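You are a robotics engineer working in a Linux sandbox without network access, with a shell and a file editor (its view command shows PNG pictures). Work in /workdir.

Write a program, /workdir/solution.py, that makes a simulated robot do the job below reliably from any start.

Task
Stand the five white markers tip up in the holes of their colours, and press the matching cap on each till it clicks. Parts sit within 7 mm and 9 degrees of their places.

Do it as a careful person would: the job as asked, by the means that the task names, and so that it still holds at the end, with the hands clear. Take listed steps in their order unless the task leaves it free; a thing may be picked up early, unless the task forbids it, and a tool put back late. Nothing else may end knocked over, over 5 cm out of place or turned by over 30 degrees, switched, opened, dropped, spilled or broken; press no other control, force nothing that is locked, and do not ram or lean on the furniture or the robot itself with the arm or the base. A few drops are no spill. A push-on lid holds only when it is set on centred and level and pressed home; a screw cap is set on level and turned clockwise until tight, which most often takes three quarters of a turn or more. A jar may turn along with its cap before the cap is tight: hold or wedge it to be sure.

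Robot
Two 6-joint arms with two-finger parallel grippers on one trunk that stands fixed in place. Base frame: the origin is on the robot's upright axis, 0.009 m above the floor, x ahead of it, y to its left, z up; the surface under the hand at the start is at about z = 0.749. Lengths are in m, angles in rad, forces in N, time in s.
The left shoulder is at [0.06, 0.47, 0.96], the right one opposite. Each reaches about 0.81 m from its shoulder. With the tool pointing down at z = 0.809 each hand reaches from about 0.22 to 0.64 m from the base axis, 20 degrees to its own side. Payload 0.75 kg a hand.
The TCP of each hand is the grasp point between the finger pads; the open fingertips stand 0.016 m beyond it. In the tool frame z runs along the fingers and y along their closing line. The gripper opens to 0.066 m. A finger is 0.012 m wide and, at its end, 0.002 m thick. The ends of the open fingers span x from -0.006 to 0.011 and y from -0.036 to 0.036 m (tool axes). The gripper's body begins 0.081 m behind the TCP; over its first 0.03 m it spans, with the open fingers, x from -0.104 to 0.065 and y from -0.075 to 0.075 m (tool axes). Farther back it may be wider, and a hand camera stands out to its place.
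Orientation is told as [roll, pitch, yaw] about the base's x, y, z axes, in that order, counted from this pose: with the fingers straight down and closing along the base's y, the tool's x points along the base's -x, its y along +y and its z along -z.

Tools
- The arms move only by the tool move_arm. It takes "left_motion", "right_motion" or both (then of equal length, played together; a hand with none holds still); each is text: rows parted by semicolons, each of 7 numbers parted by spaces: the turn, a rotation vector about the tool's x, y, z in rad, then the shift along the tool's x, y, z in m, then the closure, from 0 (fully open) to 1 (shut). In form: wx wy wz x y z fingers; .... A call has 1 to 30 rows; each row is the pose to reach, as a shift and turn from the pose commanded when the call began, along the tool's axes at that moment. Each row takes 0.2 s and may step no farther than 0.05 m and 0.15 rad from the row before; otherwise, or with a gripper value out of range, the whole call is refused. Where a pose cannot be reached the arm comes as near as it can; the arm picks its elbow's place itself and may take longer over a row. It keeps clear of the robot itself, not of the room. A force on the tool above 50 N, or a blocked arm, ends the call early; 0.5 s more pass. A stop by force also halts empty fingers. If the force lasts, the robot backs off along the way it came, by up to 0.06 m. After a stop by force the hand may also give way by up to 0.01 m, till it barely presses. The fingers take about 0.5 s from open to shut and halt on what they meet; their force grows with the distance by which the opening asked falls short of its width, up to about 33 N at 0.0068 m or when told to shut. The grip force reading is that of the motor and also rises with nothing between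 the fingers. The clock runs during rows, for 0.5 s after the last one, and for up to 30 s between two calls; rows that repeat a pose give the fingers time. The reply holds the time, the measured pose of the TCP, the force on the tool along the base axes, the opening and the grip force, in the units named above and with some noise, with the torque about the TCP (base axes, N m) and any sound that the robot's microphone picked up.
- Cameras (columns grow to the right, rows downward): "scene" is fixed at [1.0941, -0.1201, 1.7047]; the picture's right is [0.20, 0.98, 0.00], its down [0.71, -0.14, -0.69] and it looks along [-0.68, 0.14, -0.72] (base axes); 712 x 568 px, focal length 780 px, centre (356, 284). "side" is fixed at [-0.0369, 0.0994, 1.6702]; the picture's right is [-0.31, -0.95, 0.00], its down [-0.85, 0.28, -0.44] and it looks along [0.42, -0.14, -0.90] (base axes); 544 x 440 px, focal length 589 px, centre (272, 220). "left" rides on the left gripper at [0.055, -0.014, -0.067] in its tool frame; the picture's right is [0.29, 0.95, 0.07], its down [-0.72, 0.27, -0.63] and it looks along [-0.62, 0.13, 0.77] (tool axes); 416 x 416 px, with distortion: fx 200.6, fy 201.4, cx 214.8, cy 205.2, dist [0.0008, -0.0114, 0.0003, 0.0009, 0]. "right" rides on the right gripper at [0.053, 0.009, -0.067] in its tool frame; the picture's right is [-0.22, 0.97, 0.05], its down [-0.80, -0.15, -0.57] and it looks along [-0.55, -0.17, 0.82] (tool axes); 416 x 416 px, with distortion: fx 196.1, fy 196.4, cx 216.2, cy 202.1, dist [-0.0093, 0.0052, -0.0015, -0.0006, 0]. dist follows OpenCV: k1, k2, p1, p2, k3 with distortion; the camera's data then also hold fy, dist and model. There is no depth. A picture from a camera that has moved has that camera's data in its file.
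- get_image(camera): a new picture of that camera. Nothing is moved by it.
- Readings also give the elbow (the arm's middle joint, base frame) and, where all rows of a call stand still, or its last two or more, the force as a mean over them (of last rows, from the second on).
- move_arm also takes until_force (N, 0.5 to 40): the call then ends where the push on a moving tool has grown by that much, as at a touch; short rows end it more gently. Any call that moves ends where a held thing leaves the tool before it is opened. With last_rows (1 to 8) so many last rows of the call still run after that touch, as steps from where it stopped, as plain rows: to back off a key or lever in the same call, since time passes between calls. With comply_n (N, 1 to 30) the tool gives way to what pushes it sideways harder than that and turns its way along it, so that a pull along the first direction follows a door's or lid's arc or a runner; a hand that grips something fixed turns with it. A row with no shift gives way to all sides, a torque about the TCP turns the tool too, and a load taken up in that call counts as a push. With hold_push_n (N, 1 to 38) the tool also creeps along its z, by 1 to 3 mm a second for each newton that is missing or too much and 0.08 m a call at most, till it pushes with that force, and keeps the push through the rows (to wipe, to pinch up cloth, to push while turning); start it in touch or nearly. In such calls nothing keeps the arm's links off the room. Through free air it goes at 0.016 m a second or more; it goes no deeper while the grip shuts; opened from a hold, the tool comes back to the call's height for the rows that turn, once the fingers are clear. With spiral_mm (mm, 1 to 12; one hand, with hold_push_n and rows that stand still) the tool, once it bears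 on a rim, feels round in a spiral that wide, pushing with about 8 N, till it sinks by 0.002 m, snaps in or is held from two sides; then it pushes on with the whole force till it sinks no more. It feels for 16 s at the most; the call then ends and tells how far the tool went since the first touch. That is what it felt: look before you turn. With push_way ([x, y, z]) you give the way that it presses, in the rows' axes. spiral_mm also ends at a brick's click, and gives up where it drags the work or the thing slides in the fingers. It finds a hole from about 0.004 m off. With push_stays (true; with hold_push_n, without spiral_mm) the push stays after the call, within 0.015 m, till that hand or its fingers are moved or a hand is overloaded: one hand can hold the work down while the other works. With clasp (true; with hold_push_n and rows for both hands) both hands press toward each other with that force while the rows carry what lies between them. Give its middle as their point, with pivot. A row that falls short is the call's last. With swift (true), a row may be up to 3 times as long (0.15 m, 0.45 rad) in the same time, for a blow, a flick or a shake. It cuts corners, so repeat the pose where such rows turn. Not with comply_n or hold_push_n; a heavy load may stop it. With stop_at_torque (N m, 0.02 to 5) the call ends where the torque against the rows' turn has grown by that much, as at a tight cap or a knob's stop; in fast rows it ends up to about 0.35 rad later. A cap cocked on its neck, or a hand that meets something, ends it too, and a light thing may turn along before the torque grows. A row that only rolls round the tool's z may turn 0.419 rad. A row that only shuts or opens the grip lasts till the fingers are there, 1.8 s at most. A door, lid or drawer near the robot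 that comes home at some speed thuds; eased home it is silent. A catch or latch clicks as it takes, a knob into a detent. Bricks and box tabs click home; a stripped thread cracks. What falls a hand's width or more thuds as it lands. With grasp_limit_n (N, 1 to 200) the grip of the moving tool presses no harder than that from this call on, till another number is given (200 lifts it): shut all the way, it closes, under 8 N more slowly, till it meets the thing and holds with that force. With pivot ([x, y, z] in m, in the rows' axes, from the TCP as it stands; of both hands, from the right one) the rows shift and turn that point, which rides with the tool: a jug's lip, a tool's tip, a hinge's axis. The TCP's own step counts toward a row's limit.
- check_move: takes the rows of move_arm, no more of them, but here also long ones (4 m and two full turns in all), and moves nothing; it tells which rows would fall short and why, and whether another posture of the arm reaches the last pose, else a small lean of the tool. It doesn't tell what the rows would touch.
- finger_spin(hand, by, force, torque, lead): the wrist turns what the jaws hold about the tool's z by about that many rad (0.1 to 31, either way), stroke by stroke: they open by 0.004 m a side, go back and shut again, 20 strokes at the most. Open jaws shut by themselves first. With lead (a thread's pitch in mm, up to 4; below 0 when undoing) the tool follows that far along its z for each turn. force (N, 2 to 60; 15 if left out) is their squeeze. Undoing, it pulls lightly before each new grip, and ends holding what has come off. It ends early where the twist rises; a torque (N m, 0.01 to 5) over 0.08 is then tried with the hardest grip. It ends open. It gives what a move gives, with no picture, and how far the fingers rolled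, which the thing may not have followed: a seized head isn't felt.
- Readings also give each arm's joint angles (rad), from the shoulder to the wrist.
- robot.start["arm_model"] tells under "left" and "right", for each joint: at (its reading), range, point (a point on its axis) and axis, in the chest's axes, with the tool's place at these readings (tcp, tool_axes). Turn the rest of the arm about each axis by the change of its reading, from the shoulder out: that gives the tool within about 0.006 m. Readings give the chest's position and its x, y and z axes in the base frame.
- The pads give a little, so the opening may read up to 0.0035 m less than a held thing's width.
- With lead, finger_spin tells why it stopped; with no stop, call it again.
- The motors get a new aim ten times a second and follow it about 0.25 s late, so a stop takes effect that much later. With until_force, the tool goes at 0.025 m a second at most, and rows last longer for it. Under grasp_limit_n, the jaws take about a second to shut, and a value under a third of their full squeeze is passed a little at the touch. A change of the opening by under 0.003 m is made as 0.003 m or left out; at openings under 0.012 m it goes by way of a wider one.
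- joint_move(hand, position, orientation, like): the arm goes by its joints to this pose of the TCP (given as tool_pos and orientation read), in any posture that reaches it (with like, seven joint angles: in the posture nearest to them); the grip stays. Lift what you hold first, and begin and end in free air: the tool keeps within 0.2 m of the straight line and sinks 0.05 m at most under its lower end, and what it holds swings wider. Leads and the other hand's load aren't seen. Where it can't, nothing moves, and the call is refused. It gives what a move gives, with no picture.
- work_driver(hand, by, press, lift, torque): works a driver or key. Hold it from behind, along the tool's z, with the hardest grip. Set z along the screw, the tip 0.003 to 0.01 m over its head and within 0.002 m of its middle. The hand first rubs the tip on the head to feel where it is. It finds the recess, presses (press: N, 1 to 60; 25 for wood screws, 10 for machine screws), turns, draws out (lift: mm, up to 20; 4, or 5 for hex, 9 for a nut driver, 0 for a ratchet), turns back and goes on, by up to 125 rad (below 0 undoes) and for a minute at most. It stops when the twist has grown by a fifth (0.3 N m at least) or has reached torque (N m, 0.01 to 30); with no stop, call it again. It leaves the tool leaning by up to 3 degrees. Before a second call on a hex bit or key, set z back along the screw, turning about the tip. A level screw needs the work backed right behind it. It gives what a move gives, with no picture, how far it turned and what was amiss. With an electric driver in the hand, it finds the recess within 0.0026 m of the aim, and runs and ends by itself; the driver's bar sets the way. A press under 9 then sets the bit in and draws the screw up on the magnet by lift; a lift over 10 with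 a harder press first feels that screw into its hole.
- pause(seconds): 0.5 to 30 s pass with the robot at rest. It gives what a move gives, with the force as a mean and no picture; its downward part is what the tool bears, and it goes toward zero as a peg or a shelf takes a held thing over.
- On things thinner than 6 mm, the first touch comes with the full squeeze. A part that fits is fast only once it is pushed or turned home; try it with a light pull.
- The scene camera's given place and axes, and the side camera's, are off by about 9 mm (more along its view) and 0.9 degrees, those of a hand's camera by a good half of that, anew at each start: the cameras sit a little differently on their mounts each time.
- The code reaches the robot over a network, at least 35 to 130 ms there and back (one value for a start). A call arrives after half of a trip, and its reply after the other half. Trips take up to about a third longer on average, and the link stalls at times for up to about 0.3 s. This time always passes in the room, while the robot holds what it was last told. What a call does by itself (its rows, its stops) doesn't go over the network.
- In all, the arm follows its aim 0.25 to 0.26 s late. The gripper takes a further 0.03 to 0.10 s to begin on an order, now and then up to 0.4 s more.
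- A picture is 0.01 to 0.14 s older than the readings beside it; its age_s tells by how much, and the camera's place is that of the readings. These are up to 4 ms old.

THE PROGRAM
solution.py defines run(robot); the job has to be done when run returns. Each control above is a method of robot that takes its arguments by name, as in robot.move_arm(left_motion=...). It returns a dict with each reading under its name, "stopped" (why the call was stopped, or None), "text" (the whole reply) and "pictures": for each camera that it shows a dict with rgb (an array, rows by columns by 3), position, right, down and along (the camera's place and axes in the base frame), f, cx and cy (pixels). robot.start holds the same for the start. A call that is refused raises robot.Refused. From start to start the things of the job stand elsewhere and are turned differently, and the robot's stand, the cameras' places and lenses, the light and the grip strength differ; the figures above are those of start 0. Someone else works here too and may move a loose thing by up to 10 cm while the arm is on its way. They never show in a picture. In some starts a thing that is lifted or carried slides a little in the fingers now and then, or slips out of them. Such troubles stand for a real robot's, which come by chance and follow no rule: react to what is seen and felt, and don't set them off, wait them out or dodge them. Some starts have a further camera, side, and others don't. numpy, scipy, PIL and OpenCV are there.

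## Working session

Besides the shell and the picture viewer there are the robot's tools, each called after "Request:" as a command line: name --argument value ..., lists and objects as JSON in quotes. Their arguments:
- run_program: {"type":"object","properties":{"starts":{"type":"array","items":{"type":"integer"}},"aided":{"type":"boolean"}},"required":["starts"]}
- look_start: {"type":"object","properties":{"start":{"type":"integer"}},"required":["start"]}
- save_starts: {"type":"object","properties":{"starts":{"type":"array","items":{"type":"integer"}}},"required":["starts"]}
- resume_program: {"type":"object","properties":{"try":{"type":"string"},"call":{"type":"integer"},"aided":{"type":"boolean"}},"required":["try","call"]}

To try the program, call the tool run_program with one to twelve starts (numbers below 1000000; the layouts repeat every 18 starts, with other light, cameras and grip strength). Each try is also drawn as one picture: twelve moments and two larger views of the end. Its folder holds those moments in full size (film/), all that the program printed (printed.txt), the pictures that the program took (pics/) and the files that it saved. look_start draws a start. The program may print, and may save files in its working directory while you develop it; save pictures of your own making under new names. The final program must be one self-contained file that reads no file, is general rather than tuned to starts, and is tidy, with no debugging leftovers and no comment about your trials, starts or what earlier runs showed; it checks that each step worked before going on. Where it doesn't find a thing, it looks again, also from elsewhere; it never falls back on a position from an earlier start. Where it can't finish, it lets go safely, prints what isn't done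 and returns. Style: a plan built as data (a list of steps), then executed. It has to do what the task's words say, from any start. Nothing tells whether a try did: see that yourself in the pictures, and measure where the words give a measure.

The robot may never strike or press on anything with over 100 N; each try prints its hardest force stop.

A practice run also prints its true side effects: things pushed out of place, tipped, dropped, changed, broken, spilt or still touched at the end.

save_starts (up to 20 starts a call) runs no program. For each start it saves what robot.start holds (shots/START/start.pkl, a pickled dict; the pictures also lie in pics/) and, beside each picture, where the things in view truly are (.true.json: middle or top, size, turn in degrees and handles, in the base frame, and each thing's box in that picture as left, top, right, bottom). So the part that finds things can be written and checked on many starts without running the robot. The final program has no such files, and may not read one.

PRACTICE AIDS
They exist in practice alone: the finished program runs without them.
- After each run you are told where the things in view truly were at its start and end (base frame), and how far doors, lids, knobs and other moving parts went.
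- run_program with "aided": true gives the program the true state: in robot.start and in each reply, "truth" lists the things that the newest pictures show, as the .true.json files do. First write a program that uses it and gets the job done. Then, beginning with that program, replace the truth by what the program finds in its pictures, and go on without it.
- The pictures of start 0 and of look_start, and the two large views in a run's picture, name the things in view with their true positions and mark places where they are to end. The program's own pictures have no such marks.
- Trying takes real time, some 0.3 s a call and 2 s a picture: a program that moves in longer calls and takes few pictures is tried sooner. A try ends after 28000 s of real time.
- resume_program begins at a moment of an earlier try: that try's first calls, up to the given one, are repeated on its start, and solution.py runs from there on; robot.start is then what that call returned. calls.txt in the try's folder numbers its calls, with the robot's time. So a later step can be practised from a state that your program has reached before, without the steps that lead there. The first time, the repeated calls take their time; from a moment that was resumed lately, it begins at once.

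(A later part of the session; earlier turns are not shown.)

```bash
cd /workdir && cat src/c_vision.py src/d_find.py
```

```text
# ---------------------------------------------------------------- pictures

EDGE_INSET = 0.3
EDGE_NOISE = 1.0
MAP_CELL = 0.0015
MAP_GRID = np.stack(np.meshgrid(np.arange(0.12, 0.80, MAP_CELL), np.arange(-0.7, 0.7, MAP_CELL),
                                indexing='ij'), -1)

Blob = namedtuple('Blob', 'centre area axis')
Edges = namedtuple('Edges', 'points slopes misses solid match')


class Picture:
    """A white-balanced picture with its lens and the best known pose of its camera."""

    def __init__(self, camera, data, table, white=None):
        self.camera = camera
        self.lens = np.array([[data['f'], 0, data['cx'] - 0.5],
                              [0, data.get('fy', data['f']), data['cy'] - 0.5], [0, 0, 1]])
        self.distortion = np.array(data.get('dist', np.zeros(5)), float)
        axes = Rotation.from_matrix(np.c_[data['right'], data['down'], data['along']]).as_matrix()
        self.given_pose = self.pose = frame(axes, data['position'])
        self.joints = self.opening = None
        self.size = np.array(data['rgb'].shape[1::-1])
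        self.hidden = np.zeros(data['rgb'].shape[:2], np.uint8)
        rgb = cv2.GaussianBlur(data['rgb'].astype(np.float32), (0, 0), 0.6)
        self.white = self.table_colour(rgb, table) if white is None else white
        self.rgb = rgb / self.white
        hue, saturation, value = cv2.split(cv2.cvtColor(self.rgb, cv2.COLOR_RGB2HSV))
        hue = (hue + 40) % 360 - 40
        self.pale = ((saturation < 0.2) & (value > 0.5)).astype(np.uint8)
        self.labels = np.zeros(hue.shape, np.uint8)
        for label, paint in enumerate(PAINTS.values(), 1):
            vivid = saturation * np.minimum(value / 0.3, 1) > paint.least_saturation
            self.labels[vivid & (hue >= paint.lowest_hue) & (hue < paint.highest_hue)] = label

    def table_colour(self, rgb, table):
        grid = MAP_GRID[100:270:6, 130:-130:6].reshape(-1, 2)
        pixels = self.project(np.c_[grid, np.full(len(grid), table)])
        inside = self.contains(pixels)
        colours = sample(rgb, pixels[inside]) if inside.sum() > 50 else rgb[::4, ::4].reshape(-1, 3)
        brightness = colours.min(1)
        return np.median(colours[brightness >= 0.75 * np.percentile(brightness, 90)], 0) + 1e-3

    @property
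    def eye(self):
        return self.pose[:3, 3]

    def project(self, points):
        local = (points - self.eye) @ self.pose[:3, :3]
        depth = np.maximum(local[..., 2], 1e-3)
        x, y = local[..., 0] / depth, local[..., 1] / depth
        r = np.minimum(x * x + y * y, 3.5)
        k1, k2, p1, p2, k3 = self.distortion
        gain = 1 + r * (k1 + r * (k2 + r * k3)) + 2 * np.clip(p1 * y + p2 * x, -0.01, 0.01)
        return np.stack([x * gain + p2 * r, y * gain + p1 * r], -1) * np.diag(self.lens)[:2] + self.lens[:2, 2]

    def contains(self, pixels, border=2):
        return ((pixels >= border) & (pixels < self.size - 1 - border)).all(-1)

    def shows(self, pixels):
        return self.contains(pixels) & (sample(self.hidden, pixels) == 0)

    def from_above(self, image, height):
        """An image of this camera, redrawn as a map of the level plane at that height."""
        return sample(image, self.project(np.dstack([MAP_GRID, np.full(MAP_GRID.shape[:2], height)])))

    def blobs(self, height, least_width=0.0):
        """The patches of each colour, as they would lie on the level plane at that height."""
        labels = self.from_above(self.labels, height)
        kernel = np.ones((2 * int(least_width / MAP_CELL / 2) + 1,) * 2, np.uint8)
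        found = {colour: [] for colour in COLOURS}
        for label, colour in enumerate(COLOURS, 1):
            mask = cv2.morphologyEx((labels == label).astype(np.uint8), cv2.MORPH_OPEN, kernel)
            for contour in cv2.findContours(mask, cv2.RETR_EXTERNAL, cv2.CHAIN_APPROX_SIMPLE)[0]:
                m = cv2.moments(cv2.convexHull(contour))
                area = m['m00'] * MAP_CELL ** 2
                if 60e-6 < area < 2000e-6:
                    centre = MAP_GRID[0, 0] + MAP_CELL * np.array([m['m01'], m['m10']]) / m['m00']
                    axis = np.arctan2(2 * m['mu11'], m['mu02'] - m['mu20']) / 2
                    found[colour].append(Blob(np.r_[centre, height], area, rot(axis * Z) @ X))
        return found

    def outline(self, points, patch):
        """Points along the border that a convex patch shows, with their outward normals."""
        pixels = self.project(points)
        if not self.contains(pixels).any() or abs(pixels).max() > 1500:
            return None
        first = cv2.convexHull(pixels.astype(np.float32), returnPoints=False)[:, 0]
        second = np.roll(first, -1)
        outward = (pixels[first] + pixels[second]) / 2 - pixels.mean(0)
        rims = points.reshape(-1, RIM, 3)
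        for (index, neighbour), end in zip(((0, 1), (len(rims) - 1, -2)), patch.ends):
            centre = rims[index].mean(0)
            inward = rims[neighbour].mean(0) - centre
            if end == 'free' or inward @ (centre - self.eye) < 0:
                continue
            keep = (first // RIM != index) | (second // RIM != index)
            first, second, outward = first[keep], second[keep], outward[keep]
            if end == 'flush':
                facing = (unit(rims[index] - centre) * unit(self.eye - rims[index])).sum(1)
                near = np.flatnonzero(facing > 0.45)
                arc = rims[index][near]
                first, second = np.r_[first, index * RIM + near], np.r_[second, index * RIM + (near + 1) % RIM]
                outward = np.r_[outward, self.project(arc) - self.project(arc + 0.05 * inward)]
        sides = pixels[second] - pixels[first]
        reached = np.cumsum(norm(sides))
        if len(sides) < 2 or reached[-1] < 5:
            return None
        normals = unit(sides[:, ::-1] * (1, -1))
        normals *= np.sign((normals * outward).sum(1, keepdims=True)) * (-1 if patch.hollow else 1)
        stations = np.arange(1, reached[-1], 2.0)
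        side = np.searchsorted(reached, stations)
        back = ((reached[side] - stations) / norm(sides)[side])[:, None]
        return points[first[side]] * back + points[second[side]] * (1 - back), normals[side]

    def colour_edges(self, pixels, normals, colour, reach):
        """How far along each normal that colour ends, and whether it does within reach."""
        track = tracks(pixels, normals, reach)
        tint = np.cos(np.radians(PAINTS[colour].hue - np.array([0, 120, 240]))) * 2 / 3
        own = sample(self.labels, track) == COLOURS.index(colour) + 1
        return steepest_fall(sample(self.rgb, track) @ tint, own, ~own & self.shows(track))

    def slopes(self, points, normals):
        """Pixels that the points move along their normals for each metre along x, y and z."""
        moved = self.project(points[:, None] + 1e-5 * np.eye(3)) - self.project(points)[:, None]
        return (moved * normals[:, None]).sum(-1) / 1e-5

    def edges(self, patches, pose, scale, reach):
        """Compare the outline of a thing at that pose with the picture. None if it is out of view."""
        rows, hits, shown, total = [], 0, 0, 0
        for patch, colour in patches:
            border = self.outline(carry(pose, patch.points * scale), patch)
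            if border is None:
                continue
            points, normals = border
            pixels = self.project(points)
            offsets, found = self.colour_edges(pixels, normals, colour, reach)
            is_solid = np.full(len(points), bool(patch.ends))
            misses = -offsets - EDGE_INSET * is_solid
            visible = self.shows(pixels) & self.shows(pixels + 2.5 * normals)
            rows.append(np.c_[points, self.slopes(points, normals), misses, is_solid][found & visible])
            hits += (found & visible & (abs(misses) < 1.2)).sum()
            shown, total = shown + visible.sum(), total + len(points)
        if shown < max(8, 0.15 * total):
            return None
        rows = np.vstack(rows)
        return Edges(rows[:, :3], rows[:, 3:6], rows[:, 6], rows[:, 7], hits / shown)


def sample(image, pixels):
    where = np.clip(pixels, -9, 9999).astype(np.float32).reshape(len(pixels), -1, 2)
    mode = cv2.INTER_NEAREST if image.dtype == np.uint8 else cv2.INTER_LINEAR
    return cv2.remap(image, where, None, mode).reshape(pixels.shape[:-1] + image.shape[2:])


def tracks(pixels, normals, reach):
    """Search lines across an outline, in steps of half a pixel."""
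    return pixels[:, None] + np.arange(-reach - 2.5, reach + 2.6, 0.5)[:, None] * normals[:, None]


def steepest_fall(values, inside, outside):
    """Where on each search line the values fall from an inside to an outside stretch."""
    fall = values[:, :-2] - values[:, 2:]
    core = fall[:, 4:-4]
    offsets = (np.arange(core.shape[1]) - core.shape[1] // 2) / 2
    peaks = (inside[:, :-10] | inside[:, 2:-8]) & outside[:, 10:] & (core >= fall[:, 3:-5]) & (core >= fall[:, 5:-3])
    strength = np.where(peaks, core, 0) / (1 + (offsets / offsets[-1]) ** 2)
    best = strength.argmax(1)
    around = np.take_along_axis(fall, best[:, None] + np.arange(9), 1)
    weights = np.maximum(around - 0.3 * around[:, 4:5], 0)
    return offsets[best] + weights @ np.linspace(-2, 2, 9) / (weights.sum(1) + 1e-9), strength.max(1) > 0.015


def twist_slopes(points, slopes):
    return np.c_[np.cross(points, slopes), slopes]


def robust_weights(misses, reach):
    return 1 / np.sqrt(1 + (misses / (0.25 * reach)) ** 2) / EDGE_NOISE


def fit_pose(patches, pose, scale, pictures, pivot, spread, reaches=(6, 4, 2, 2)):
    """Fit a thing's outline to pictures. It may move about the pivot frame by about `spread`."""
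    twist, local = np.zeros(6), inverse(pivot) @ pose
    prior = 1 / np.r_[spread, np.full(len(pictures), 0.25)] ** 2
    for reach in reaches:
        normal, gradient = np.diag(prior), np.r_[twist, np.zeros(len(pictures))] * prior
        for picture, own_inset in zip(pictures, np.eye(len(pictures))):
            edges = picture.edges(patches, pose, scale, reach)
            if edges is not None:
                slopes = twist_slopes(carry(inverse(pivot), edges.points) - twist[3:], edges.slopes @ pivot[:3, :3])
                weights = robust_weights(edges.misses, reach)
                rows = np.c_[slopes, np.outer(edges.solid, own_inset)] * weights[:, None]
                normal += rows.T @ rows
                gradient += rows.T @ (edges.misses * weights)
        twist -= np.linalg.solve(normal, gradient)[:6]
        pose = pivot @ from_twist(twist) @ local
    return pose


def match(patches, pose, scale, picture):
    """The share of a thing's outline that the picture confirms; None if it is out of view."""
    edges = picture.edges(patches, pose, scale, 2)
    return None if edges is None else edges.match
# ---------------------------------------------------------------- finding things

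Sighting = namedtuple('Sighting', 'thing pose quality picture')
ON_TABLE = np.array([0.02, 0.02, 0.3, 0.01, 0.01, 0.001])
NEAR_TABLE = np.array([0.08, 0.08, 0.3, 0.03, 0.03, 0.02])


def lying_pose(middle, axis, length):
    axes = rot(heading(axis) * Z) @ rot(np.pi / 2 * Y)
    return frame(axes, middle - axes[:, 2] * length / 2)


def barrel_is_white(pose, scale, picture):
    along = np.linspace(0.028, 0.072, 12)[:, None] * Z
    pixels = picture.project(carry(pose, np.vstack([along + side * Y for side in (-0.004, 0, 0.004)]) * scale))
    pixels = pixels[picture.shows(pixels)]
    return len(pixels) > 0 and np.percentile(sample(picture.rgb, pixels).min(1), 60) > 0.45


def guesses(part, blobs, scale):
    """Poses in which a lying part would give some of these blobs."""
    length = LENGTH[part.kind] * scale
    if part.kind == 'cap':
        return [lying_pose(blob.centre, blob.axis, length) for blob in blobs if blob.area > 200e-6]
    apart = (BAND_MIDDLE - BUTT_MIDDLE) * scale
    share = (length / 2 - BUTT_MIDDLE * scale) / apart
    return [lying_pose(butt.centre + share * (band.centre - butt.centre), band.centre - butt.centre, length)
            for butt, band in itertools.permutations(blobs, 2)
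            if 0.75 < norm(band.centre - butt.centre) / apart < 1.3]


def sight_parts(parts, picture, table, scale, spread):
    blobs = picture.blobs(table + HALF_WIDTH, least_width=0.004)
    sightings = []
    for part in parts:
        for pose in guesses(part, blobs[part.colour], scale):
            pivot = frame(at=carry(pose, part.landmarks).mean(0))
            pose = fit_pose(part.patches, pose, scale, [picture], pivot, spread)
            quality = match(part.patches, pose, scale, picture) or 0
            if quality > 0.6 and (part.kind == 'cap' or barrel_is_white(pose, scale, picture)):
                sightings.append(Sighting(part, pose, quality, picture))
    return sightings


def sight_stand(picture, table, scale, spread):
    """Look for five rings of different colours, evenly spaced in a row."""
    rings = [(colour, blob.centre) for colour, blobs in picture.blobs(table + STAND_SIZE[2] * scale).items()
             for blob in blobs if blob.area > 300e-6]
    sightings = []
    for (_, a), (_, b) in itertools.combinations(rings, 2):
        if not 0.75 < norm(b - a) / (4 * HOLE_PITCH) < 1.3:
            continue
        order = tuple(colour for place in np.linspace(a, b, 5) for colour, at in rings if norm(at - place) < 0.008)
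        if sorted(order) == sorted(COLOURS):
            stand, pose = Stand(order), frame(rot(heading(b - a) * Z), (a + b) / 2)
            pose = fit_pose(stand.patches, pose, scale, [picture], pose, spread)
            quality = match(stand.patches, pose, scale, picture) or 0
            if quality > 0.5:
                sightings.append(Sighting(stand, pose, quality, picture))
    return sightings
```

```bash
cd /workdir && cat dev/kin0.py dev/kerr2.py dev/fing2.py dev/fr2.py dev/t_find.py dev/build.py dev/mo.py dev/summ.py; python dev/summ.py | head -60
```

```text
import numpy as np, pickle, time, os
from scipy.spatial.transform import Rotation as Rot
R0=np.diag([-1.,1,-1])
def rx(a): c,s=np.cos(a),np.sin(a); return np.array([[1,0,0],[0,c,-s],[0,s,c]])
def ry(a): c,s=np.cos(a),np.sin(a); return np.array([[c,0,s],[0,1,0],[-s,0,c]])
def rz(a): c,s=np.cos(a),np.sin(a); return np.array([[c,-s,0],[s,c,0],[0,0,1]])
LT=ry(np.pi/2)
def pose(r,h): return Rot.from_euler('xyz',r[h+'_orientation']).as_matrix()@R0, np.array(r[h+'_tool_pos'])
LO=np.array([-3.05,-1.81,.035,-3.05,-1.83,-3.05]);HI=np.array([3.05,1.22,3.1,3.05,2.2,3.05])
class Kin:
    def __init__(s,h):
        s.sg=1 if h=='right' else -1
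        s.S=np.array([.06,-.47*s.sg,.96]);s.sign=np.array([s.sg,1,1,s.sg,1,s.sg]);s.L=0.1995
    def chain(s,q):
        A=rz(q[0]);B=A@ry(q[1]);e=s.S+B@[.06,0,.3];C=B@ry(q[2]-np.pi/2);w=e+C[:,0]*.3
        D=C@rx(q[3]);E=D@ry(q[4]);F=E@rx(q[5])
        return F@LT,w+F[:,0]*s.L,np.array([s.S,s.S,e,w,w,w]),np.array([A[:,2],A[:,1],A[:,1],C[:,0],D[:,1],E[:,0]])
    def fk(s,q): return s.chain(q)[:2]
    def ik(s,R,p,near=None):
        w=p-R[:,2]*s.L-s.S;q0=np.arctan2(w[1],w[0]);r=np.hypot(w[0],w[1]);d=np.hypot(r,w[2]);a=np.hypot(.06,.3);b=.3
        if d>=a+b: return None
        up=np.arctan2(w[2],r)+np.arccos((a*a+d*d-b*b)/(2*a*d))
        q1=np.pi/2-up-np.arctan2(.06,.3);pit=np.arctan2(a*np.sin(up)-w[2],r-a*np.cos(up))
        M=(rz(q0)@ry(pit)).T@R@LT.T
        out=[]
        for g in (1,-1):
            out.append(np.array([q0,q1,pit-q1+np.pi/2,np.arctan2(g*M[1,0],-g*M[2,0]),g*np.arccos(np.clip(M[0,0],-1,1)),np.arctan2(g*M[0,1],g*M[0,2])]))
        return out if near is None else min(out,key=lambda q:np.abs(q-near).sum())
    def read(s,r,h): return np.delete(r[h+'_joint angles'],2)*s.sign
    def like(s,q): return [float(v) for v in np.insert(q*s.sign,2,0)]
exec(open('dev/fr2.py').read().split('for i,st')[0])
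def sk(v): return np.cross(np.eye(3),v)
def blocks(K,v):
    q=v['q'];R,p,P,A=K.chain(q+v.get('off',0));c=p+R@v['cm']
    J=np.vstack([A.T,np.cross(A,c-P).T]);Z=np.zeros((3,3));B={}
    B['off']=J*.05;B['cam']=np.block([[R*.01,Z],[Z,R*.01]]);B['base']=np.vstack([Z,np.eye(3)])*.01
    B['tilt']=np.vstack([np.eye(3),np.cross(np.eye(3),c-K.S).T])[:,:2]*.02
    B['lin']=J*q*.01;B['grav']=J*v['g']*.05
    u=P[2]-P[1];w=P[3]-P[2];B['len']=np.vstack([np.zeros((3,3)),np.c_[u,w,A[1]*.3]])*.02
    B['sin']=np.hstack([J*np.sin(q),J*np.cos(q)])*.01
    B['sin2']=np.hstack([J*np.sin(2*q),J*np.cos(2*q)])*.01
    B['lash']=J*(q-v['qc'])*.2
    B['posj']=np.vstack([J[:3]*0,J[3:]])*.05
    B['aff']=np.vstack([np.zeros((3,9)),np.kron(np.eye(3),c-[.4,0,1])])*.02
    return B,np.r_[Rot.from_matrix(v['R']@(R@v['Rm']).T).as_rotvec(),v['c']-c]
sets=[[],['tilt'],['lin'],['grav'],['len'],['sin'],['sin2'],['lash'],['posj'],['aff'],['lin','len'],['lin','len','lash'],['posj','len'],['sin','len','lash','posj','grav','tilt']]
out={i:[] for i in range(len(sets))};W=np.array([1/.002]*3+[1/.0005]*3)
for st in (0,11,16):
  A=pickle.load(open(f'dev/cal{st}.pkl','rb'))
  for h in ('left','right'):
    K=Kin(h);V=[v for v in A if v['h']==h and v['n']>150 and v['mad']<.3]
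    for v in V:
        R,p=pose(v['r'],h);v['q']=K.ik(R,p,K.read(v['r'],h));v['Rm']=R.T@v['Rg'];v['cm']=R.T@(v['cg']-p);v['g']=grav(K,v['q'])@[.7,.8,.3]
    def solve(s):
        D=[blocks(K,v) for v in V];M=np.vstack([np.hstack([B[k] for k in ['off','cam','base']+s])*W[:,None] for B,e in D]);y=np.concatenate([e*W for B,e in D])
        x=np.linalg.solve(M.T@M+np.eye(M.shape[1]),M.T@y);return x,(M@x-y).reshape(-1,6)/W
    x,_=solve(['lin'])
    for v in V: v['off']=x[:6]*.05
    for i,s in enumerate(sets):
        x,r=solve(s);out[i]+=[np.median(np.linalg.norm(r[:,:3],axis=1))*57.3,np.median(np.linalg.norm(r[:,3:],axis=1))*1e3]
        if s in(['posj'],['len']): print(st,h,s,x[:6]*.05*57.3,x[9:15]*10,x[15:])
for i,s in enumerate(sets): print(np.array(out[i][::2]),np.array(out[i][1::2]),s)
import sys; sys.path.insert(0,'dev')
from kin0 import *
from vis0 import *
np.set_printoptions(precision=2,suppress=True,linewidth=200)
def shape(x,sg,w):
    x0,x1,y0,y1,z,a,b,c,d,y2,z2=x.reshape(2,-1)[int(sg>0)]*1e-3
    return np.array([[x0,y0+y2,z+z2],[x1,y0,z],[x1,y1,z],[a,d,-.02],[b,c,-.02]])*[1,sg,1]+[0,sg*w/2,0]
E=[]
for i in range(60):
    s=pickle.load(open(f'shots/{i}/start.pkl','rb'))
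    for h in('left','right'): E.append([(s,s['pictures'][h],h)])
S,L=pickle.load(open(f'runs/004_start6/log.pkl','rb'))
V=[]
for e in E:
    r,p,h=e[0];P=Pic(p);R,t=pose(r,h);V.append(dict(P=P,R=R.T@P.R,c=R.T@(P.c-t),w=r[h+'_gripper_width'],d=np.zeros(6),h=h))
x=np.array([-3,8,0,2,16,-14,14,12,0.,0,0]*2);x0=x.copy();sx=np.array(eval(sys.argv[1])*2)
I=np.array([(0,1,t) for t in np.linspace(.2,.8,7)]+[(0,3,t) for t in np.linspace(.08,.9,14)]+[(2,4,t) for t in np.linspace(.08,.9,14)]);i,j,t=I[:,0].astype(int),I[:,1].astype(int),I[:,2:]
def pr(v,x,d):
    U=[];Nn=[]
    for sg in(-1,1):
        Y=(shape(x,sg,v['w'])-v['c']-d[3:])@(Rot.from_rotvec(d[:3]).as_matrix()@v['R']);u=v['P'].px(Y);e=u[j]-u[i];n=np.c_[e[:,1],-e[:,0]];n/=np.linalg.norm(n,axis=1)[:,None]
        p=v['P'].px(Y[i]*(1-t)+Y[j]*t);n*=np.sign(((p-u.mean(0))*n).sum(1))[:,None];U.append(p);Nn.append(n)
    return np.vstack(U),np.vstack(Nn)
sd=np.array([.005]*3+[.003]*3)
for reach in (16,14,12,10,8,6,4,3,2,2):
    A=np.diag(1/sx**2);b=(x-x0)/sx**2;sv=[];al=[]
    for v in V:
        u,n=pr(v,x,v['d']);tt=np.arange(-reach-2.5,reach+2.51,.5);P=(u[:,None]+tt[None,:,None]*n[:,None]).astype(np.float32)
        F=cv2.remap(v['P'].im,P[...,0],P[...,1],cv2.INTER_LINEAR).mean(2);G=F[:,2:]-F[:,:-2];g=np.where((F[:,:-10]<.3)&(F[:,10:]>.5),G[:,4:-4],0);k=g.argmax(1);rr=np.arange(len(u));ok=g.max(1)>.05
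        w=G[rr[:,None],k[:,None]+np.arange(9)];w=np.maximum(w-.3*w[:,4:5],0);ob=u+n*(tt[5:-5][k]+(w@(np.arange(9)-4.)*.5)/(w.sum(1)+1e-9))[:,None]
        f=lambda x,d:((pr(v,x,d)[0]-ob)*n).sum(1)[ok]
        r=f(x,v['d']);w=1/np.sqrt(1+(r/(.2*reach))**2)/.5
        Jg=np.array([(f(x+e,v['d'])-r)/1e-3 for e in np.eye(22)*1e-3]).T*w[:,None];Jc=np.array([(f(x,v['d']+e)-r)/1e-6 for e in np.eye(6)*1e-6]).T*w[:,None]
        Ci=np.linalg.inv(Jc.T@Jc+np.diag(1/sd**2));B=Jg.T@Jc;g=Jc.T@(r*w)+v['d']/sd**2;A+=Jg.T@Jg-B@Ci@B.T;b+=Jg.T@(r*w)-B@Ci@g;sv.append((v,Ci,B,g));al.append(r)
    dx=-np.linalg.solve(A,b);x=x+dx
    for v,Ci,B,g in sv: v['d']=v['d']-Ci@(g+B.T@dx)
    al=np.concatenate(al)
print(reach,len(al),np.median(abs(al)),*x.reshape(2,-1))
for h in('left','right'):
    D=np.array([v['d'] for v in V if v['h']==h])*1e3;print(D.mean(0),D.std(0),abs(D).max(0))

import sys; sys.path.insert(0,'dev')
from kin0 import *
from pl import *
np.set_printoptions(precision=2,suppress=True,linewidth=200)
def grav(K,q):
    R,p,P,A=K.chain(q)
    pts=[P[2],P[3],p];out=np.zeros((6,3))
    for j in range(6):
        for k,x in enumerate(pts):
            if k==0 and j>=2 or k==1 and j>=3: continue
            out[j,k]=A[j]@np.cross(x-P[j],[0,0,-1])
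    return out
for i,st in enumerate((0,11,16)):
    S,L=pickle.load(open(f'runs/003_start{st}/log.pkl','rb'))
    D=[];G=[];seq=[];n=0
    for e in L:
        h=e['h'];K=Kin(h);K.L=.1995
        q=K.read(e['r'],h);R,p=pose(e['r'],h)
        q=(q+K.ik(R,p,q))/2
        if e['kind']=='jm': n+=1
        if e['kind']=='mv': D.append(np.r_[q-prev,q-e['qc']]);G.append(grav(K,q));seq.append(n)
        prev=q
    D=np.array(D);G=np.array(G);seq=np.array(seq)
    for j in range(6):
        m=(np.abs(D[:,j])>.004)&(np.abs(D[:,6+j])<.07);sg=np.sign(D[m,j]);g=G[m,j]@[.7,.8,.3]
        A=np.c_[sg,g,sg*np.abs(g)];c=np.linalg.lstsq(A,D[m,6+j],rcond=None)[0];res=D[m,6+j]-A@c
        same=seq[m][1:]==seq[m][:-1]
        print(st,j,c*1e3,'res %.2f within %.2f'%(res.std()*1e3,np.diff(res)[same].std()/1.414*1e3),np.linalg.lstsq(np.c_[sg,sg*np.abs(g),G[m,j]],D[m,6+j],rcond=None)[0]*1e3)
print(set(l.split(':')[0] for e in L for l in e['r']['text'].split('\n')))
import sys; sys.path.insert(0,'/workdir/dev')
from sol import *
import pickle,json,glob,time
np.set_printoptions(precision=2,suppress=True,linewidth=200)
Q={};t0=time.time()
for i in range(60):
    s=pickle.load(open(f'/workdir/shots/{i}/start.pkl','rb'));th={}
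    for f in glob.glob(f'/workdir/shots/{i}/pics/*.true.json'):
        for t in json.load(open(f))['things']: th[t['name'].replace('brush marker','marker').replace('marker cap','cap').replace('marker stand','stand')]=t
    parts=[Part(k,c) for k in LENGTH for c in COLOURS];out=[]
    for p in parts:
        if th[p.name]['tilt']<80: print('tilt',i,th[p.name])
    for c in ('scene','side'):
        P=Picture(c,s['pictures'][c],.757);S=sight_parts(parts,P,.757,1,NEAR_TABLE)+sight_stand(P,.757,1,NEAR_TABLE);ok=set()
        for g in S:
            mid=carry(g.pose,Z*LENGTH.get(g.thing.kind,0)/2);t=th[g.thing.name];good=norm(mid[:2]-t['centre'][:2])<.06
            if good and g.thing.kind=='marker' and np.cos(heading(g.pose[:3,2])-np.radians(t['yaw']+90))<0: Q.setdefault('rev',[]).append(g.quality);continue
            Q.setdefault((g.thing.kind,bool(good)),[]).append(g.quality)
            if good: ok.add(g.thing.name)
            elif g.quality>.8: out.append(f'{c} F {g.thing.name} {g.quality:.2f} {mid[:2]}')
        m=[n for n in [p.name for p in parts]+['stand'] if n not in ok]
        if m and c=='scene': out.append(f'{c} miss {m}')
    if out: print(i,'; '.join(out))
for k,v in Q.items(): print(k,len(v),np.percentile(v,[0,5,25,50,95,100]))
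print(time.time()-t0)
import glob,sys
s='\n\n'.join(open(f).read() for f in sorted(glob.glob('/workdir/src/*.py')))
open('/workdir/dev/sol.py','w').write(s)
if len(sys.argv)>1:
    if sys.argv[1]!='final': s+=''.join('\n\n'+open('/workdir/dev/'+f+'.py').read() for f in sys.argv[1:])
    open('/workdir/solution.py','w').write(s)
import sys,cv2,numpy as np
# mo.py cols scale files...
cols=int(sys.argv[1]);sc=float(sys.argv[2]);ims=[]
for f in sys.argv[3:]:
    im=cv2.imread(f);im=cv2.resize(im,None,fx=sc,fy=sc,interpolation=cv2.INTER_CUBIC if sc>1 else cv2.INTER_AREA)
    if ims: im=cv2.resize(im,ims[0].shape[1::-1])
    cv2.putText(im,f.split('/')[-1][:-4],(3,14),0,.45,(0,255,255),1);ims.append(im)
while len(ims)%cols: ims.append(ims[0]*0)
cv2.imwrite('/workdir/dev/v.png',np.vstack([np.hstack(ims[i:i+cols]) for i in range(0,len(ims),cols)]))
import pickle,json,glob,numpy as np,cv2,os
for i in range(20):
    s=pickle.load(open(f'shots/{i}/start.pkl','rb'))
    th={}
    for f in glob.glob(f'shots/{i}/pics/*.true.json'):
        for t in json.load(open(f))['things']: th[t['name']]=t
    print('==',i,{c:(p['rgb'].shape[:2],round(p['f'])) for c,p in s['pictures'].items()}, s['pictures']['scene']['position'], s['left_tool_pos'],s['right_tool_pos'],s['chest position'])
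    t=th['marker stand'];print('  stand',t['centre'],t['size'],t['yaw'],t['foot_top_z'])
    print('  M',' '.join(f"{n[0]}({t['centre'][0]:.3f},{t['centre'][1]:.3f},{t['yaw']:.0f},{t['tilt']})" for n,t in th.items() if 'brush marker' in n),th['red brush marker']['size'])
    print('  C',' '.join(f"{n[0]}({t['centre'][0]:.3f},{t['centre'][1]:.3f},{t['yaw']:.0f},{t['tilt']})" for n,t in th.items() if 'marker cap' in n),th['red marker cap']['size'])
    print('  O',[(n,t['centre'][:2]) for n,t in th.items() if 'marker' not in n])
== 0 {'scene': ((568, 712), 780), 'right': ((416, 416), 196), 'left': ((416, 416), 201), 'side': ((440, 544), 589)} [ 1.0941 -0.1201  1.7047] [0.3843, 0.162, 0.9755] [0.3641, -0.2035, 1.027] [0.0002, 0.0, 0.96]
  stand [0.422, 0.051, 0.773] [0.208, 0.059, 0.047] -91.0 [0.749, 0.796]
  M r(0.396,0.196,95,90) o(0.375,-0.184,72,90) g(0.348,0.244,-75,90) b(0.322,0.007,23,90) p(0.416,-0.089,90,90) [0.015, 0.015, 0.128]
  C r(0.489,-0.133,-6,90) o(0.338,0.281,30,90) g(0.281,-0.030,123,90) b(0.448,0.270,-73,90) p(0.483,0.082,-79,90) [0.015, 0.015, 0.035]
  O [('white thumb nut', [0.388, -0.387]), ('runner cover', [0.388, -0.389]), ('refill', [0.388, -0.385]), ('purple runner', [0.388, -0.389]), ('flower print scrap', [0.594, 0.302])]
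== 1 {'scene': ((568, 712), 712), 'right': ((416, 416), 216), 'left': ((416, 416), 206), 'side': ((440, 544), 490)} [ 0.8143 -0.3938  1.5375] [0.3745, 0.3689, 1.0686] [0.347, -0.0546, 0.9919] [0.0, -0.0, 0.9602]
  stand [0.548, 0.132, 0.789] [0.202, 0.057, 0.046] 173.0 [0.765, 0.814]
  M r(0.371,0.090,-3,90) o(0.469,0.242,103,90) g(0.457,-0.024,96,90) b(0.497,0.046,-106,90) p(0.471,0.333,108,90) [0.015, 0.015, 0.125]
  C r(0.356,-0.173,-147,90) o(0.360,0.229,-41,90) g(0.380,0.289,63,90) b(0.344,-0.086,-113,90) p(0.558,0.317,105,90) [0.015, 0.015, 0.034]
  O [('white thumb nut', [0.405, -0.351]), ('runner cover', [0.407, -0.353]), ('refill', [0.404, -0.349]), ('purple runner', [0.407, -0.353]), ('cassette', [0.524, -0.34])]
== 2 {'scene': ((568, 712), 675), 'right': ((416, 416), 194), 'left': ((416, 416), 185), 'side': ((440, 544), 604)} [0.7183 0.6161 1.3673] [0.3458, 0.434, 1.1083] [0.2839, 0.0429, 0.9818] [-0.0001, 0.0, 0.96]
  stand [0.4, 0.188, 0.781] [0.209, 0.059, 0.047] -84.0 [0.757, 0.805]
  M r(0.359,0.041,-85,90) o(0.368,-0.010,82,90) g(0.214,0.258,8,90) b(0.341,0.423,-99,90) p(0.328,0.324,-70,90) [0.015, 0.015, 0.129]
  C r(0.269,0.099,-90,90) o(0.312,-0.056,-35,90) g(0.333,0.223,-54,90) b(0.229,0.147,159,90) p(0.283,0.202,10,90) [0.015, 0.015, 0.035]
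  O [('cassette', [0.39, -0.213]), ('flower print scrap', [0.507, 0.466]), ('sky blue brush end cap', [0.418, 0.638]), ('light yellow fine end cap', [0.565, 0.463]), ('trial print card', [0.546, 0.521])]
== 3 {'scene': ((568, 712), 614), 'right': ((416, 416), 192), 'left': ((416, 416), 203), 'side': ((440, 544), 604)} [0.7442 0.6083 1.4686] [0.3287, 0.3302, 1.0259] [0.3439, -0.0701, 0.9776] [-0.0, 0.0, 0.9601]
  stand [0.517, 0.137, 0.776] [0.204, 0.058, 0.046] -16.0 [0.751, 0.801]
  M r(0.366,0.092,-174,90) o(0.418,-0.053,-71,90) g(0.462,0.062,-93,90) b(0.420,0.293,-85,90) p(0.416,0.250,-84,90) [0.015, 0.015, 0.126]
  C r(0.525,-0.063,139,90) o(0.475,0.431,3,90) g(0.414,0.368,-180,90) b(0.424,-0.139,-40,90) p(0.319,0.155,-151,90) [0.015, 0.015, 0.034]
  O [('white thumb nut', [0.422, -0.299]), ('runner cover', [0.421, -0.301]), ('refill', [0.423, -0.296]), ('purple runner', [0.421, -0.301]), ('flower print scrap', [0.619, 0.373])]
== 4 {'scene': ((568, 712), 733), 'right': ((416, 416), 184), 'left': ((416, 416), 208), 'side': ((440, 544), 604)} [0.9092 0.0536 1.5032] [0.2978, 0.1914, 1.091] [0.2857, -0.0384, 1.0389] [0.0, 0.0, 0.96]
  stand [0.46, 0.112, 0.786] [0.211, 0.06, 0.048] -87.0 [0.762, 0.81]
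  M r(0.473,-0.042,-95,90) o(0.429,0.240,-85,90) g(0.402,0.269,-86,90) b(0.434,-0.078,-84,90) p(0.388,0.141,-161,90) [0.015, 0.015, 0.13]
  C r(0.337,-0.089,-48,90) o(0.390,0.001,179,90) g(0.380,0.347,-146,90) b(0.544,-0.091,-146,90) p(0.349,0.057,-132,90) [0.015, 0.015, 0.036]
  O [('white thumb nut', [0.393, -0.359]), ('runner cover', [0.395, -0.361]), ('refill', [0.392, -0.357]), ('purple runner', [0.395, -0.361])]
== 5 {'scene': ((568, 712), 763), 'right': ((416, 416), 220), 'left': ((416, 416), 217), 'side': ((440, 544), 604)} [ 0.8343 -0.1381  1.577 ] [0.3197, 0.149, 1.0066] [0.3579, -0.2134, 1.0002] [0.0001, 0.0001, 0.96]
  stand [0.471, 0.019, 0.775] [0.204, 0.058, 0.046] -80.0 [0.752, 0.798]
  M r(0.444,-0.109,-91,90) o(0.409,-0.177,97,90) g(0.377,0.186,-84,90) b(0.424,0.236,-95,90) p(0.397,0.066,-3,90) [0.015, 0.015, 0.126]
  C r(0.399,-0.067,24,90) o(0.480,0.332,-78,90) g(0.470,-0.265,84,90) b(0.321,-0.161,104,90) p(0.325,0.080,63,90) [0.015, 0.015, 0.034]
  O [('white thumb nut', [0.354, -0.447]), ('runner cover', [0.354, -0.449]), ('refill', [0.354, -0.444]), ('purple runner', [0.354, -0.449]), ('cassette', [0.512, -0.397])]
== 6 {'scene': ((568, 712), 780), 'right': ((416, 416), 198), 'left': ((416, 416), 180), 'side': ((440, 544), 604)} [0.9225 0.1729 1.468 ] [0.328, 0.2603, 1.1152] [0.3473, -0.0565, 0.9921] [0.0001, -0.0, 0.9601]
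  stand [0.433, 0.219, 0.791] [0.211, 0.06, 0.048] -174.0 [0.766, 0.816]
  M r(0.365,0.274,-98,90) o(0.395,0.339,-92,90) g(0.403,0.020,90,90) b(0.257,0.135,-179,90) p(0.388,-0.037,82,90) [0.015, 0.015, 0.13]
  C r(0.455,0.078,-23,90) o(0.306,0.372,86,90) g(0.383,0.064,70,90) b(0.460,0.391,99,90) p(0.382,-0.097,111,90) [0.015, 0.015, 0.036]
  O [('white thumb nut', [0.371, -0.326]), ('runner cover', [0.371, -0.328]), ('refill', [0.369, -0.323]), ('purple runner', [0.371, -0.328]), ('cassette', [0.49, -0.302])]
== 7 {'scene': ((568, 712), 780), 'right': ((416, 416), 185), 'left': ((416, 416), 184), 'side': ((440, 544), 473)} [-0.3833  0.6326  1.5784] [0.3186, 0.152, 1.0187] [0.2756, -0.0833, 1.0643] [0.0001, 0.0002, 0.9599]
  stand [0.495, 0.025, 0.792] [0.21, 0.059, 0.047] -91.0 [0.767, 0.817]
  M r(0.305,-0.007,10,90) o(0.345,0.162,-100,90) g(0.388,0.116,-74,90) b(0.354,-0.221,-103,90) p(0.429,-0.163,99,90) [0.015, 0.015, 0.13]
  C r(0.340,0.237,73,90) o(0.368,-0.064,-149,90) g(0.310,-0.112,-83,90) b(0.370,-0.307,-147,90) p(0.506,0.156,-178,85) [0.015, 0.015, 0.035]
  O [('flower print scrap', [0.598, 0.238]), ('sky blue brush end cap', [0.524, 0.417]), ('light yellow fine end cap', [0.655, 0.23]), ('trial print card', [0.641, 0.289]), ('slate grey brush end cap', [0.574, 0.414])]
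== 8 {'scene': ((568, 712), 776), 'right': ((416, 416), 194), 'left': ((416, 416), 168), 'side': ((440, 544), 604)} [ 0.7626 -0.0095  1.5992] [0.2849, 0.0421, 1.0372] [0.3565, -0.287, 1.0767] [-0.0002, 0.0, 0.9599]
  stand [0.451, -0.152, 0.784] [0.206, 0.058, 0.047] -92.0 [0.761, 0.807]
  M r(0.440,-0.013,84,90) o(0.404,0.106,-64,90) g(0.400,-0.353,-105,90) b(0.346,-0.109,162,90) p(0.396,-0.298,93,90) [0.015, 0.015, 0.127]
  C r(0.304,0.061,-155,90) o(0.315,-0.264,145,90) g(0.308,-0.200,18,90) b(0.383,-0.217,-97,90) p(0.398,-0.141,-90,90) [0.015, 0.015, 0.035]
  O [('flower print scrap', [0.617, 0.077]), ('sky blue brush end cap', [0.563, 0.264]), ('clear tape runner', [0.656, -0.401]), ('cassette', [0.454, -0.591])]
== 9 {'scene': ((568, 712), 735), 'right': ((416, 416), 211), 'left': ((416, 416), 203), 'side': ((440, 544), 604)} [ 0.8408 -0.1122  1.4916] [0.3434, 0.2386, 1.0644] [0.2884, -0.0135, 1.0571] [-0.0001, -0.0001, 0.9601]
  stand [0.47, 0.188, 0.788] [0.206, 0.058, 0.047] -82.0 [0.764, 0.811]
  M r(0.410,-0.025,82,90) o(0.406,0.014,-92,90) g(0.397,0.354,-79,90) b(0.395,0.411,-76,90) p(0.339,0.197,-31,90) [0.015, 0.015, 0.127]
  C r(0.371,-0.091,63,90) o(0.283,0.331,33,90) g(0.351,0.084,-103,90) b(0.399,0.222,-105,90) p(0.412,0.080,111,90) [0.015, 0.015, 0.035]
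  O [('white thumb nut', [0.422, -0.265]), ('runner cover', [0.42, -0.267]), ('refill', [0.423, -0.263]), ('purple runner', [0.42, -0.267]), ('flower print scrap', [0.597, 0.43])]
== 10 {'scene': ((568, 712), 641), 'right': ((416, 416), 187), 'left': ((416, 416), 199), 'side': ((440, 544), 486)} [0.4125 0.8323 1.3637] [0.281, 0.4135, 1.1053] [0.2856, 0.0326, 0.9724] [-0.0001, 0.0, 0.96]
  stand [0.336, 0.198, 0.771] [0.206, 0.058, 0.047] -82.0 [0.748, 0.795]
  M r(0.258,0.382,96,90) o(0.300,0.335,-94,90) g(0.334,0.007,-76,90) b(0.342,0.056,104,90) p(0.235,0.218,-170,90) [0.015, 0.015, 0.127]
  C r(0.210,0.039,140,90) o(0.285,0.109,-97,90) g(0.279,0.496,-169,90) b(0.325,-0.056,2,90) p(0.244,-0.082,118,90) [0.015, 0.015, 0.035]
  O [('clear tape runner', [0.596, -0.011]), ('happy easter strip', [0.573, 0.202]), ('white thumb nut', [0.259, -0.319]), ('flower print scrap', [0.472, 0.451]), ('runner cover', [0.26, -0.321])]
== 11 {'scene': ((568, 712), 629), 'right': ((416, 416), 195), 'left': ((416, 416), 192), 'side': ((440, 544), 604)} [ 0.7245 -0.2211  1.5656] [0.3682, 0.1967, 1.0255] [0.3363, -0.1054, 1.0177] [-0.0, -0.0001, 0.96]
  stand [0.508, 0.046, 0.786] [0.206, 0.058, 0.047] -100.0 [0.763, 0.81]
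  M r(0.447,-0.083,-95,90) o(0.449,-0.142,-84,90) g(0.369,0.005,160,90) b(0.404,0.113,104,90) p(0.489,0.248,82,90) [0.015, 0.015, 0.127]
  C r(0.371,0.207,81,90) o(0.442,0.054,85,90) g(0.352,-0.110,50,90) b(0.484,0.198,-155,90) p(0.542,-0.121,174,85) [0.015, 0.015, 0.035]
  O [('white thumb nut', [0.325, -0.364]), ('runner cover', [0.326, -0.366]), ('refill', [0.323, -0.361]), ('purple runner', [0.326, -0.366]), ('cassette', [0.472, -0.39])]
```

View /workdir/start0/pics/000_scene.png

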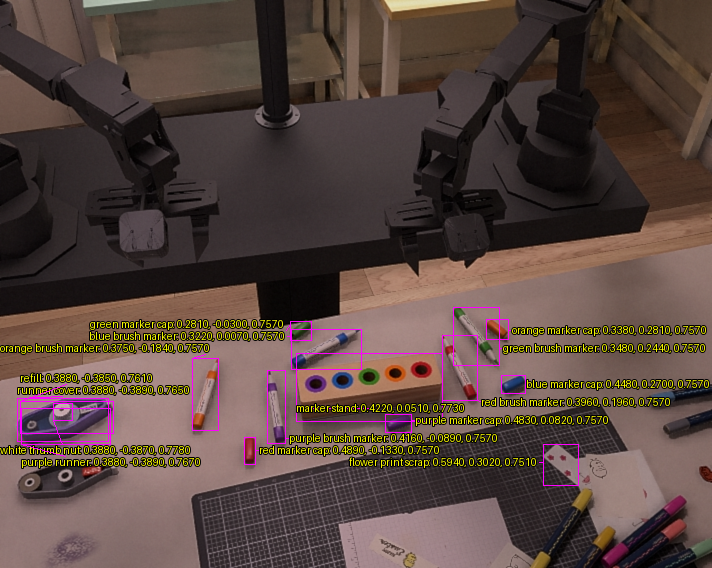

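View /workdir/start0/pics/000_right.png

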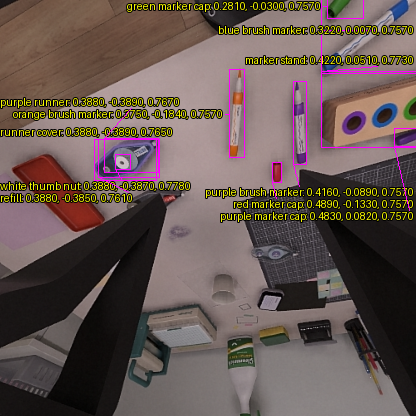

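```bash
cd /workdir && ls runs/005_start6/pics runs/004_start6/pics | head -80; rm -f dev/v.png; python dev/mo.py 3 1.2 $(ls runs/005_start6/pics/*left.png runs/005_start6/pics/*right.png | grep -v 000_ | head -6)
```

```text
runs/004_start6/pics:
000_left.json
000_left.png
000_right.json
000_right.png
000_scene.json
000_scene.png
000_side.json
000_side.png
107_left.json
107_left.png
109_left.json
109_left.png
111_left.json
111_left.png
113_left.json
113_left.png
116_left.json
116_left.png
118_left.json
118_left.png
120_left.json
120_left.png
122_left.json
122_left.png
125_left.json
125_left.png
127_left.json
127_left.png
129_left.json
129_left.png
134_scene.json
134_scene.png
135_side.json
135_side.png
138_scene.json
138_scene.png
139_side.json
139_side.png
142_scene.json
142_scene.png
143_side.json
143_side.png
146_scene.json
146_scene.png
147_side.json
147_side.png
150_scene.json
150_scene.png
151_side.json
151_side.png

runs/005_start6/pics:
000_left.json
000_left.png
000_right.json
000_right.png
000_scene.json
000_scene.png
000_side.json
000_side.png
005_left.json
005_left.png
007_left.json
007_left.png
009_left.json
009_left.png
012_left.json
012_left.png
014_left.json
014_left.png
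016_left.json
016_left.png
019_left.json
019_left.png
021_left.json
021_left.png
023_left.json
023_left.png
026_left.json
```

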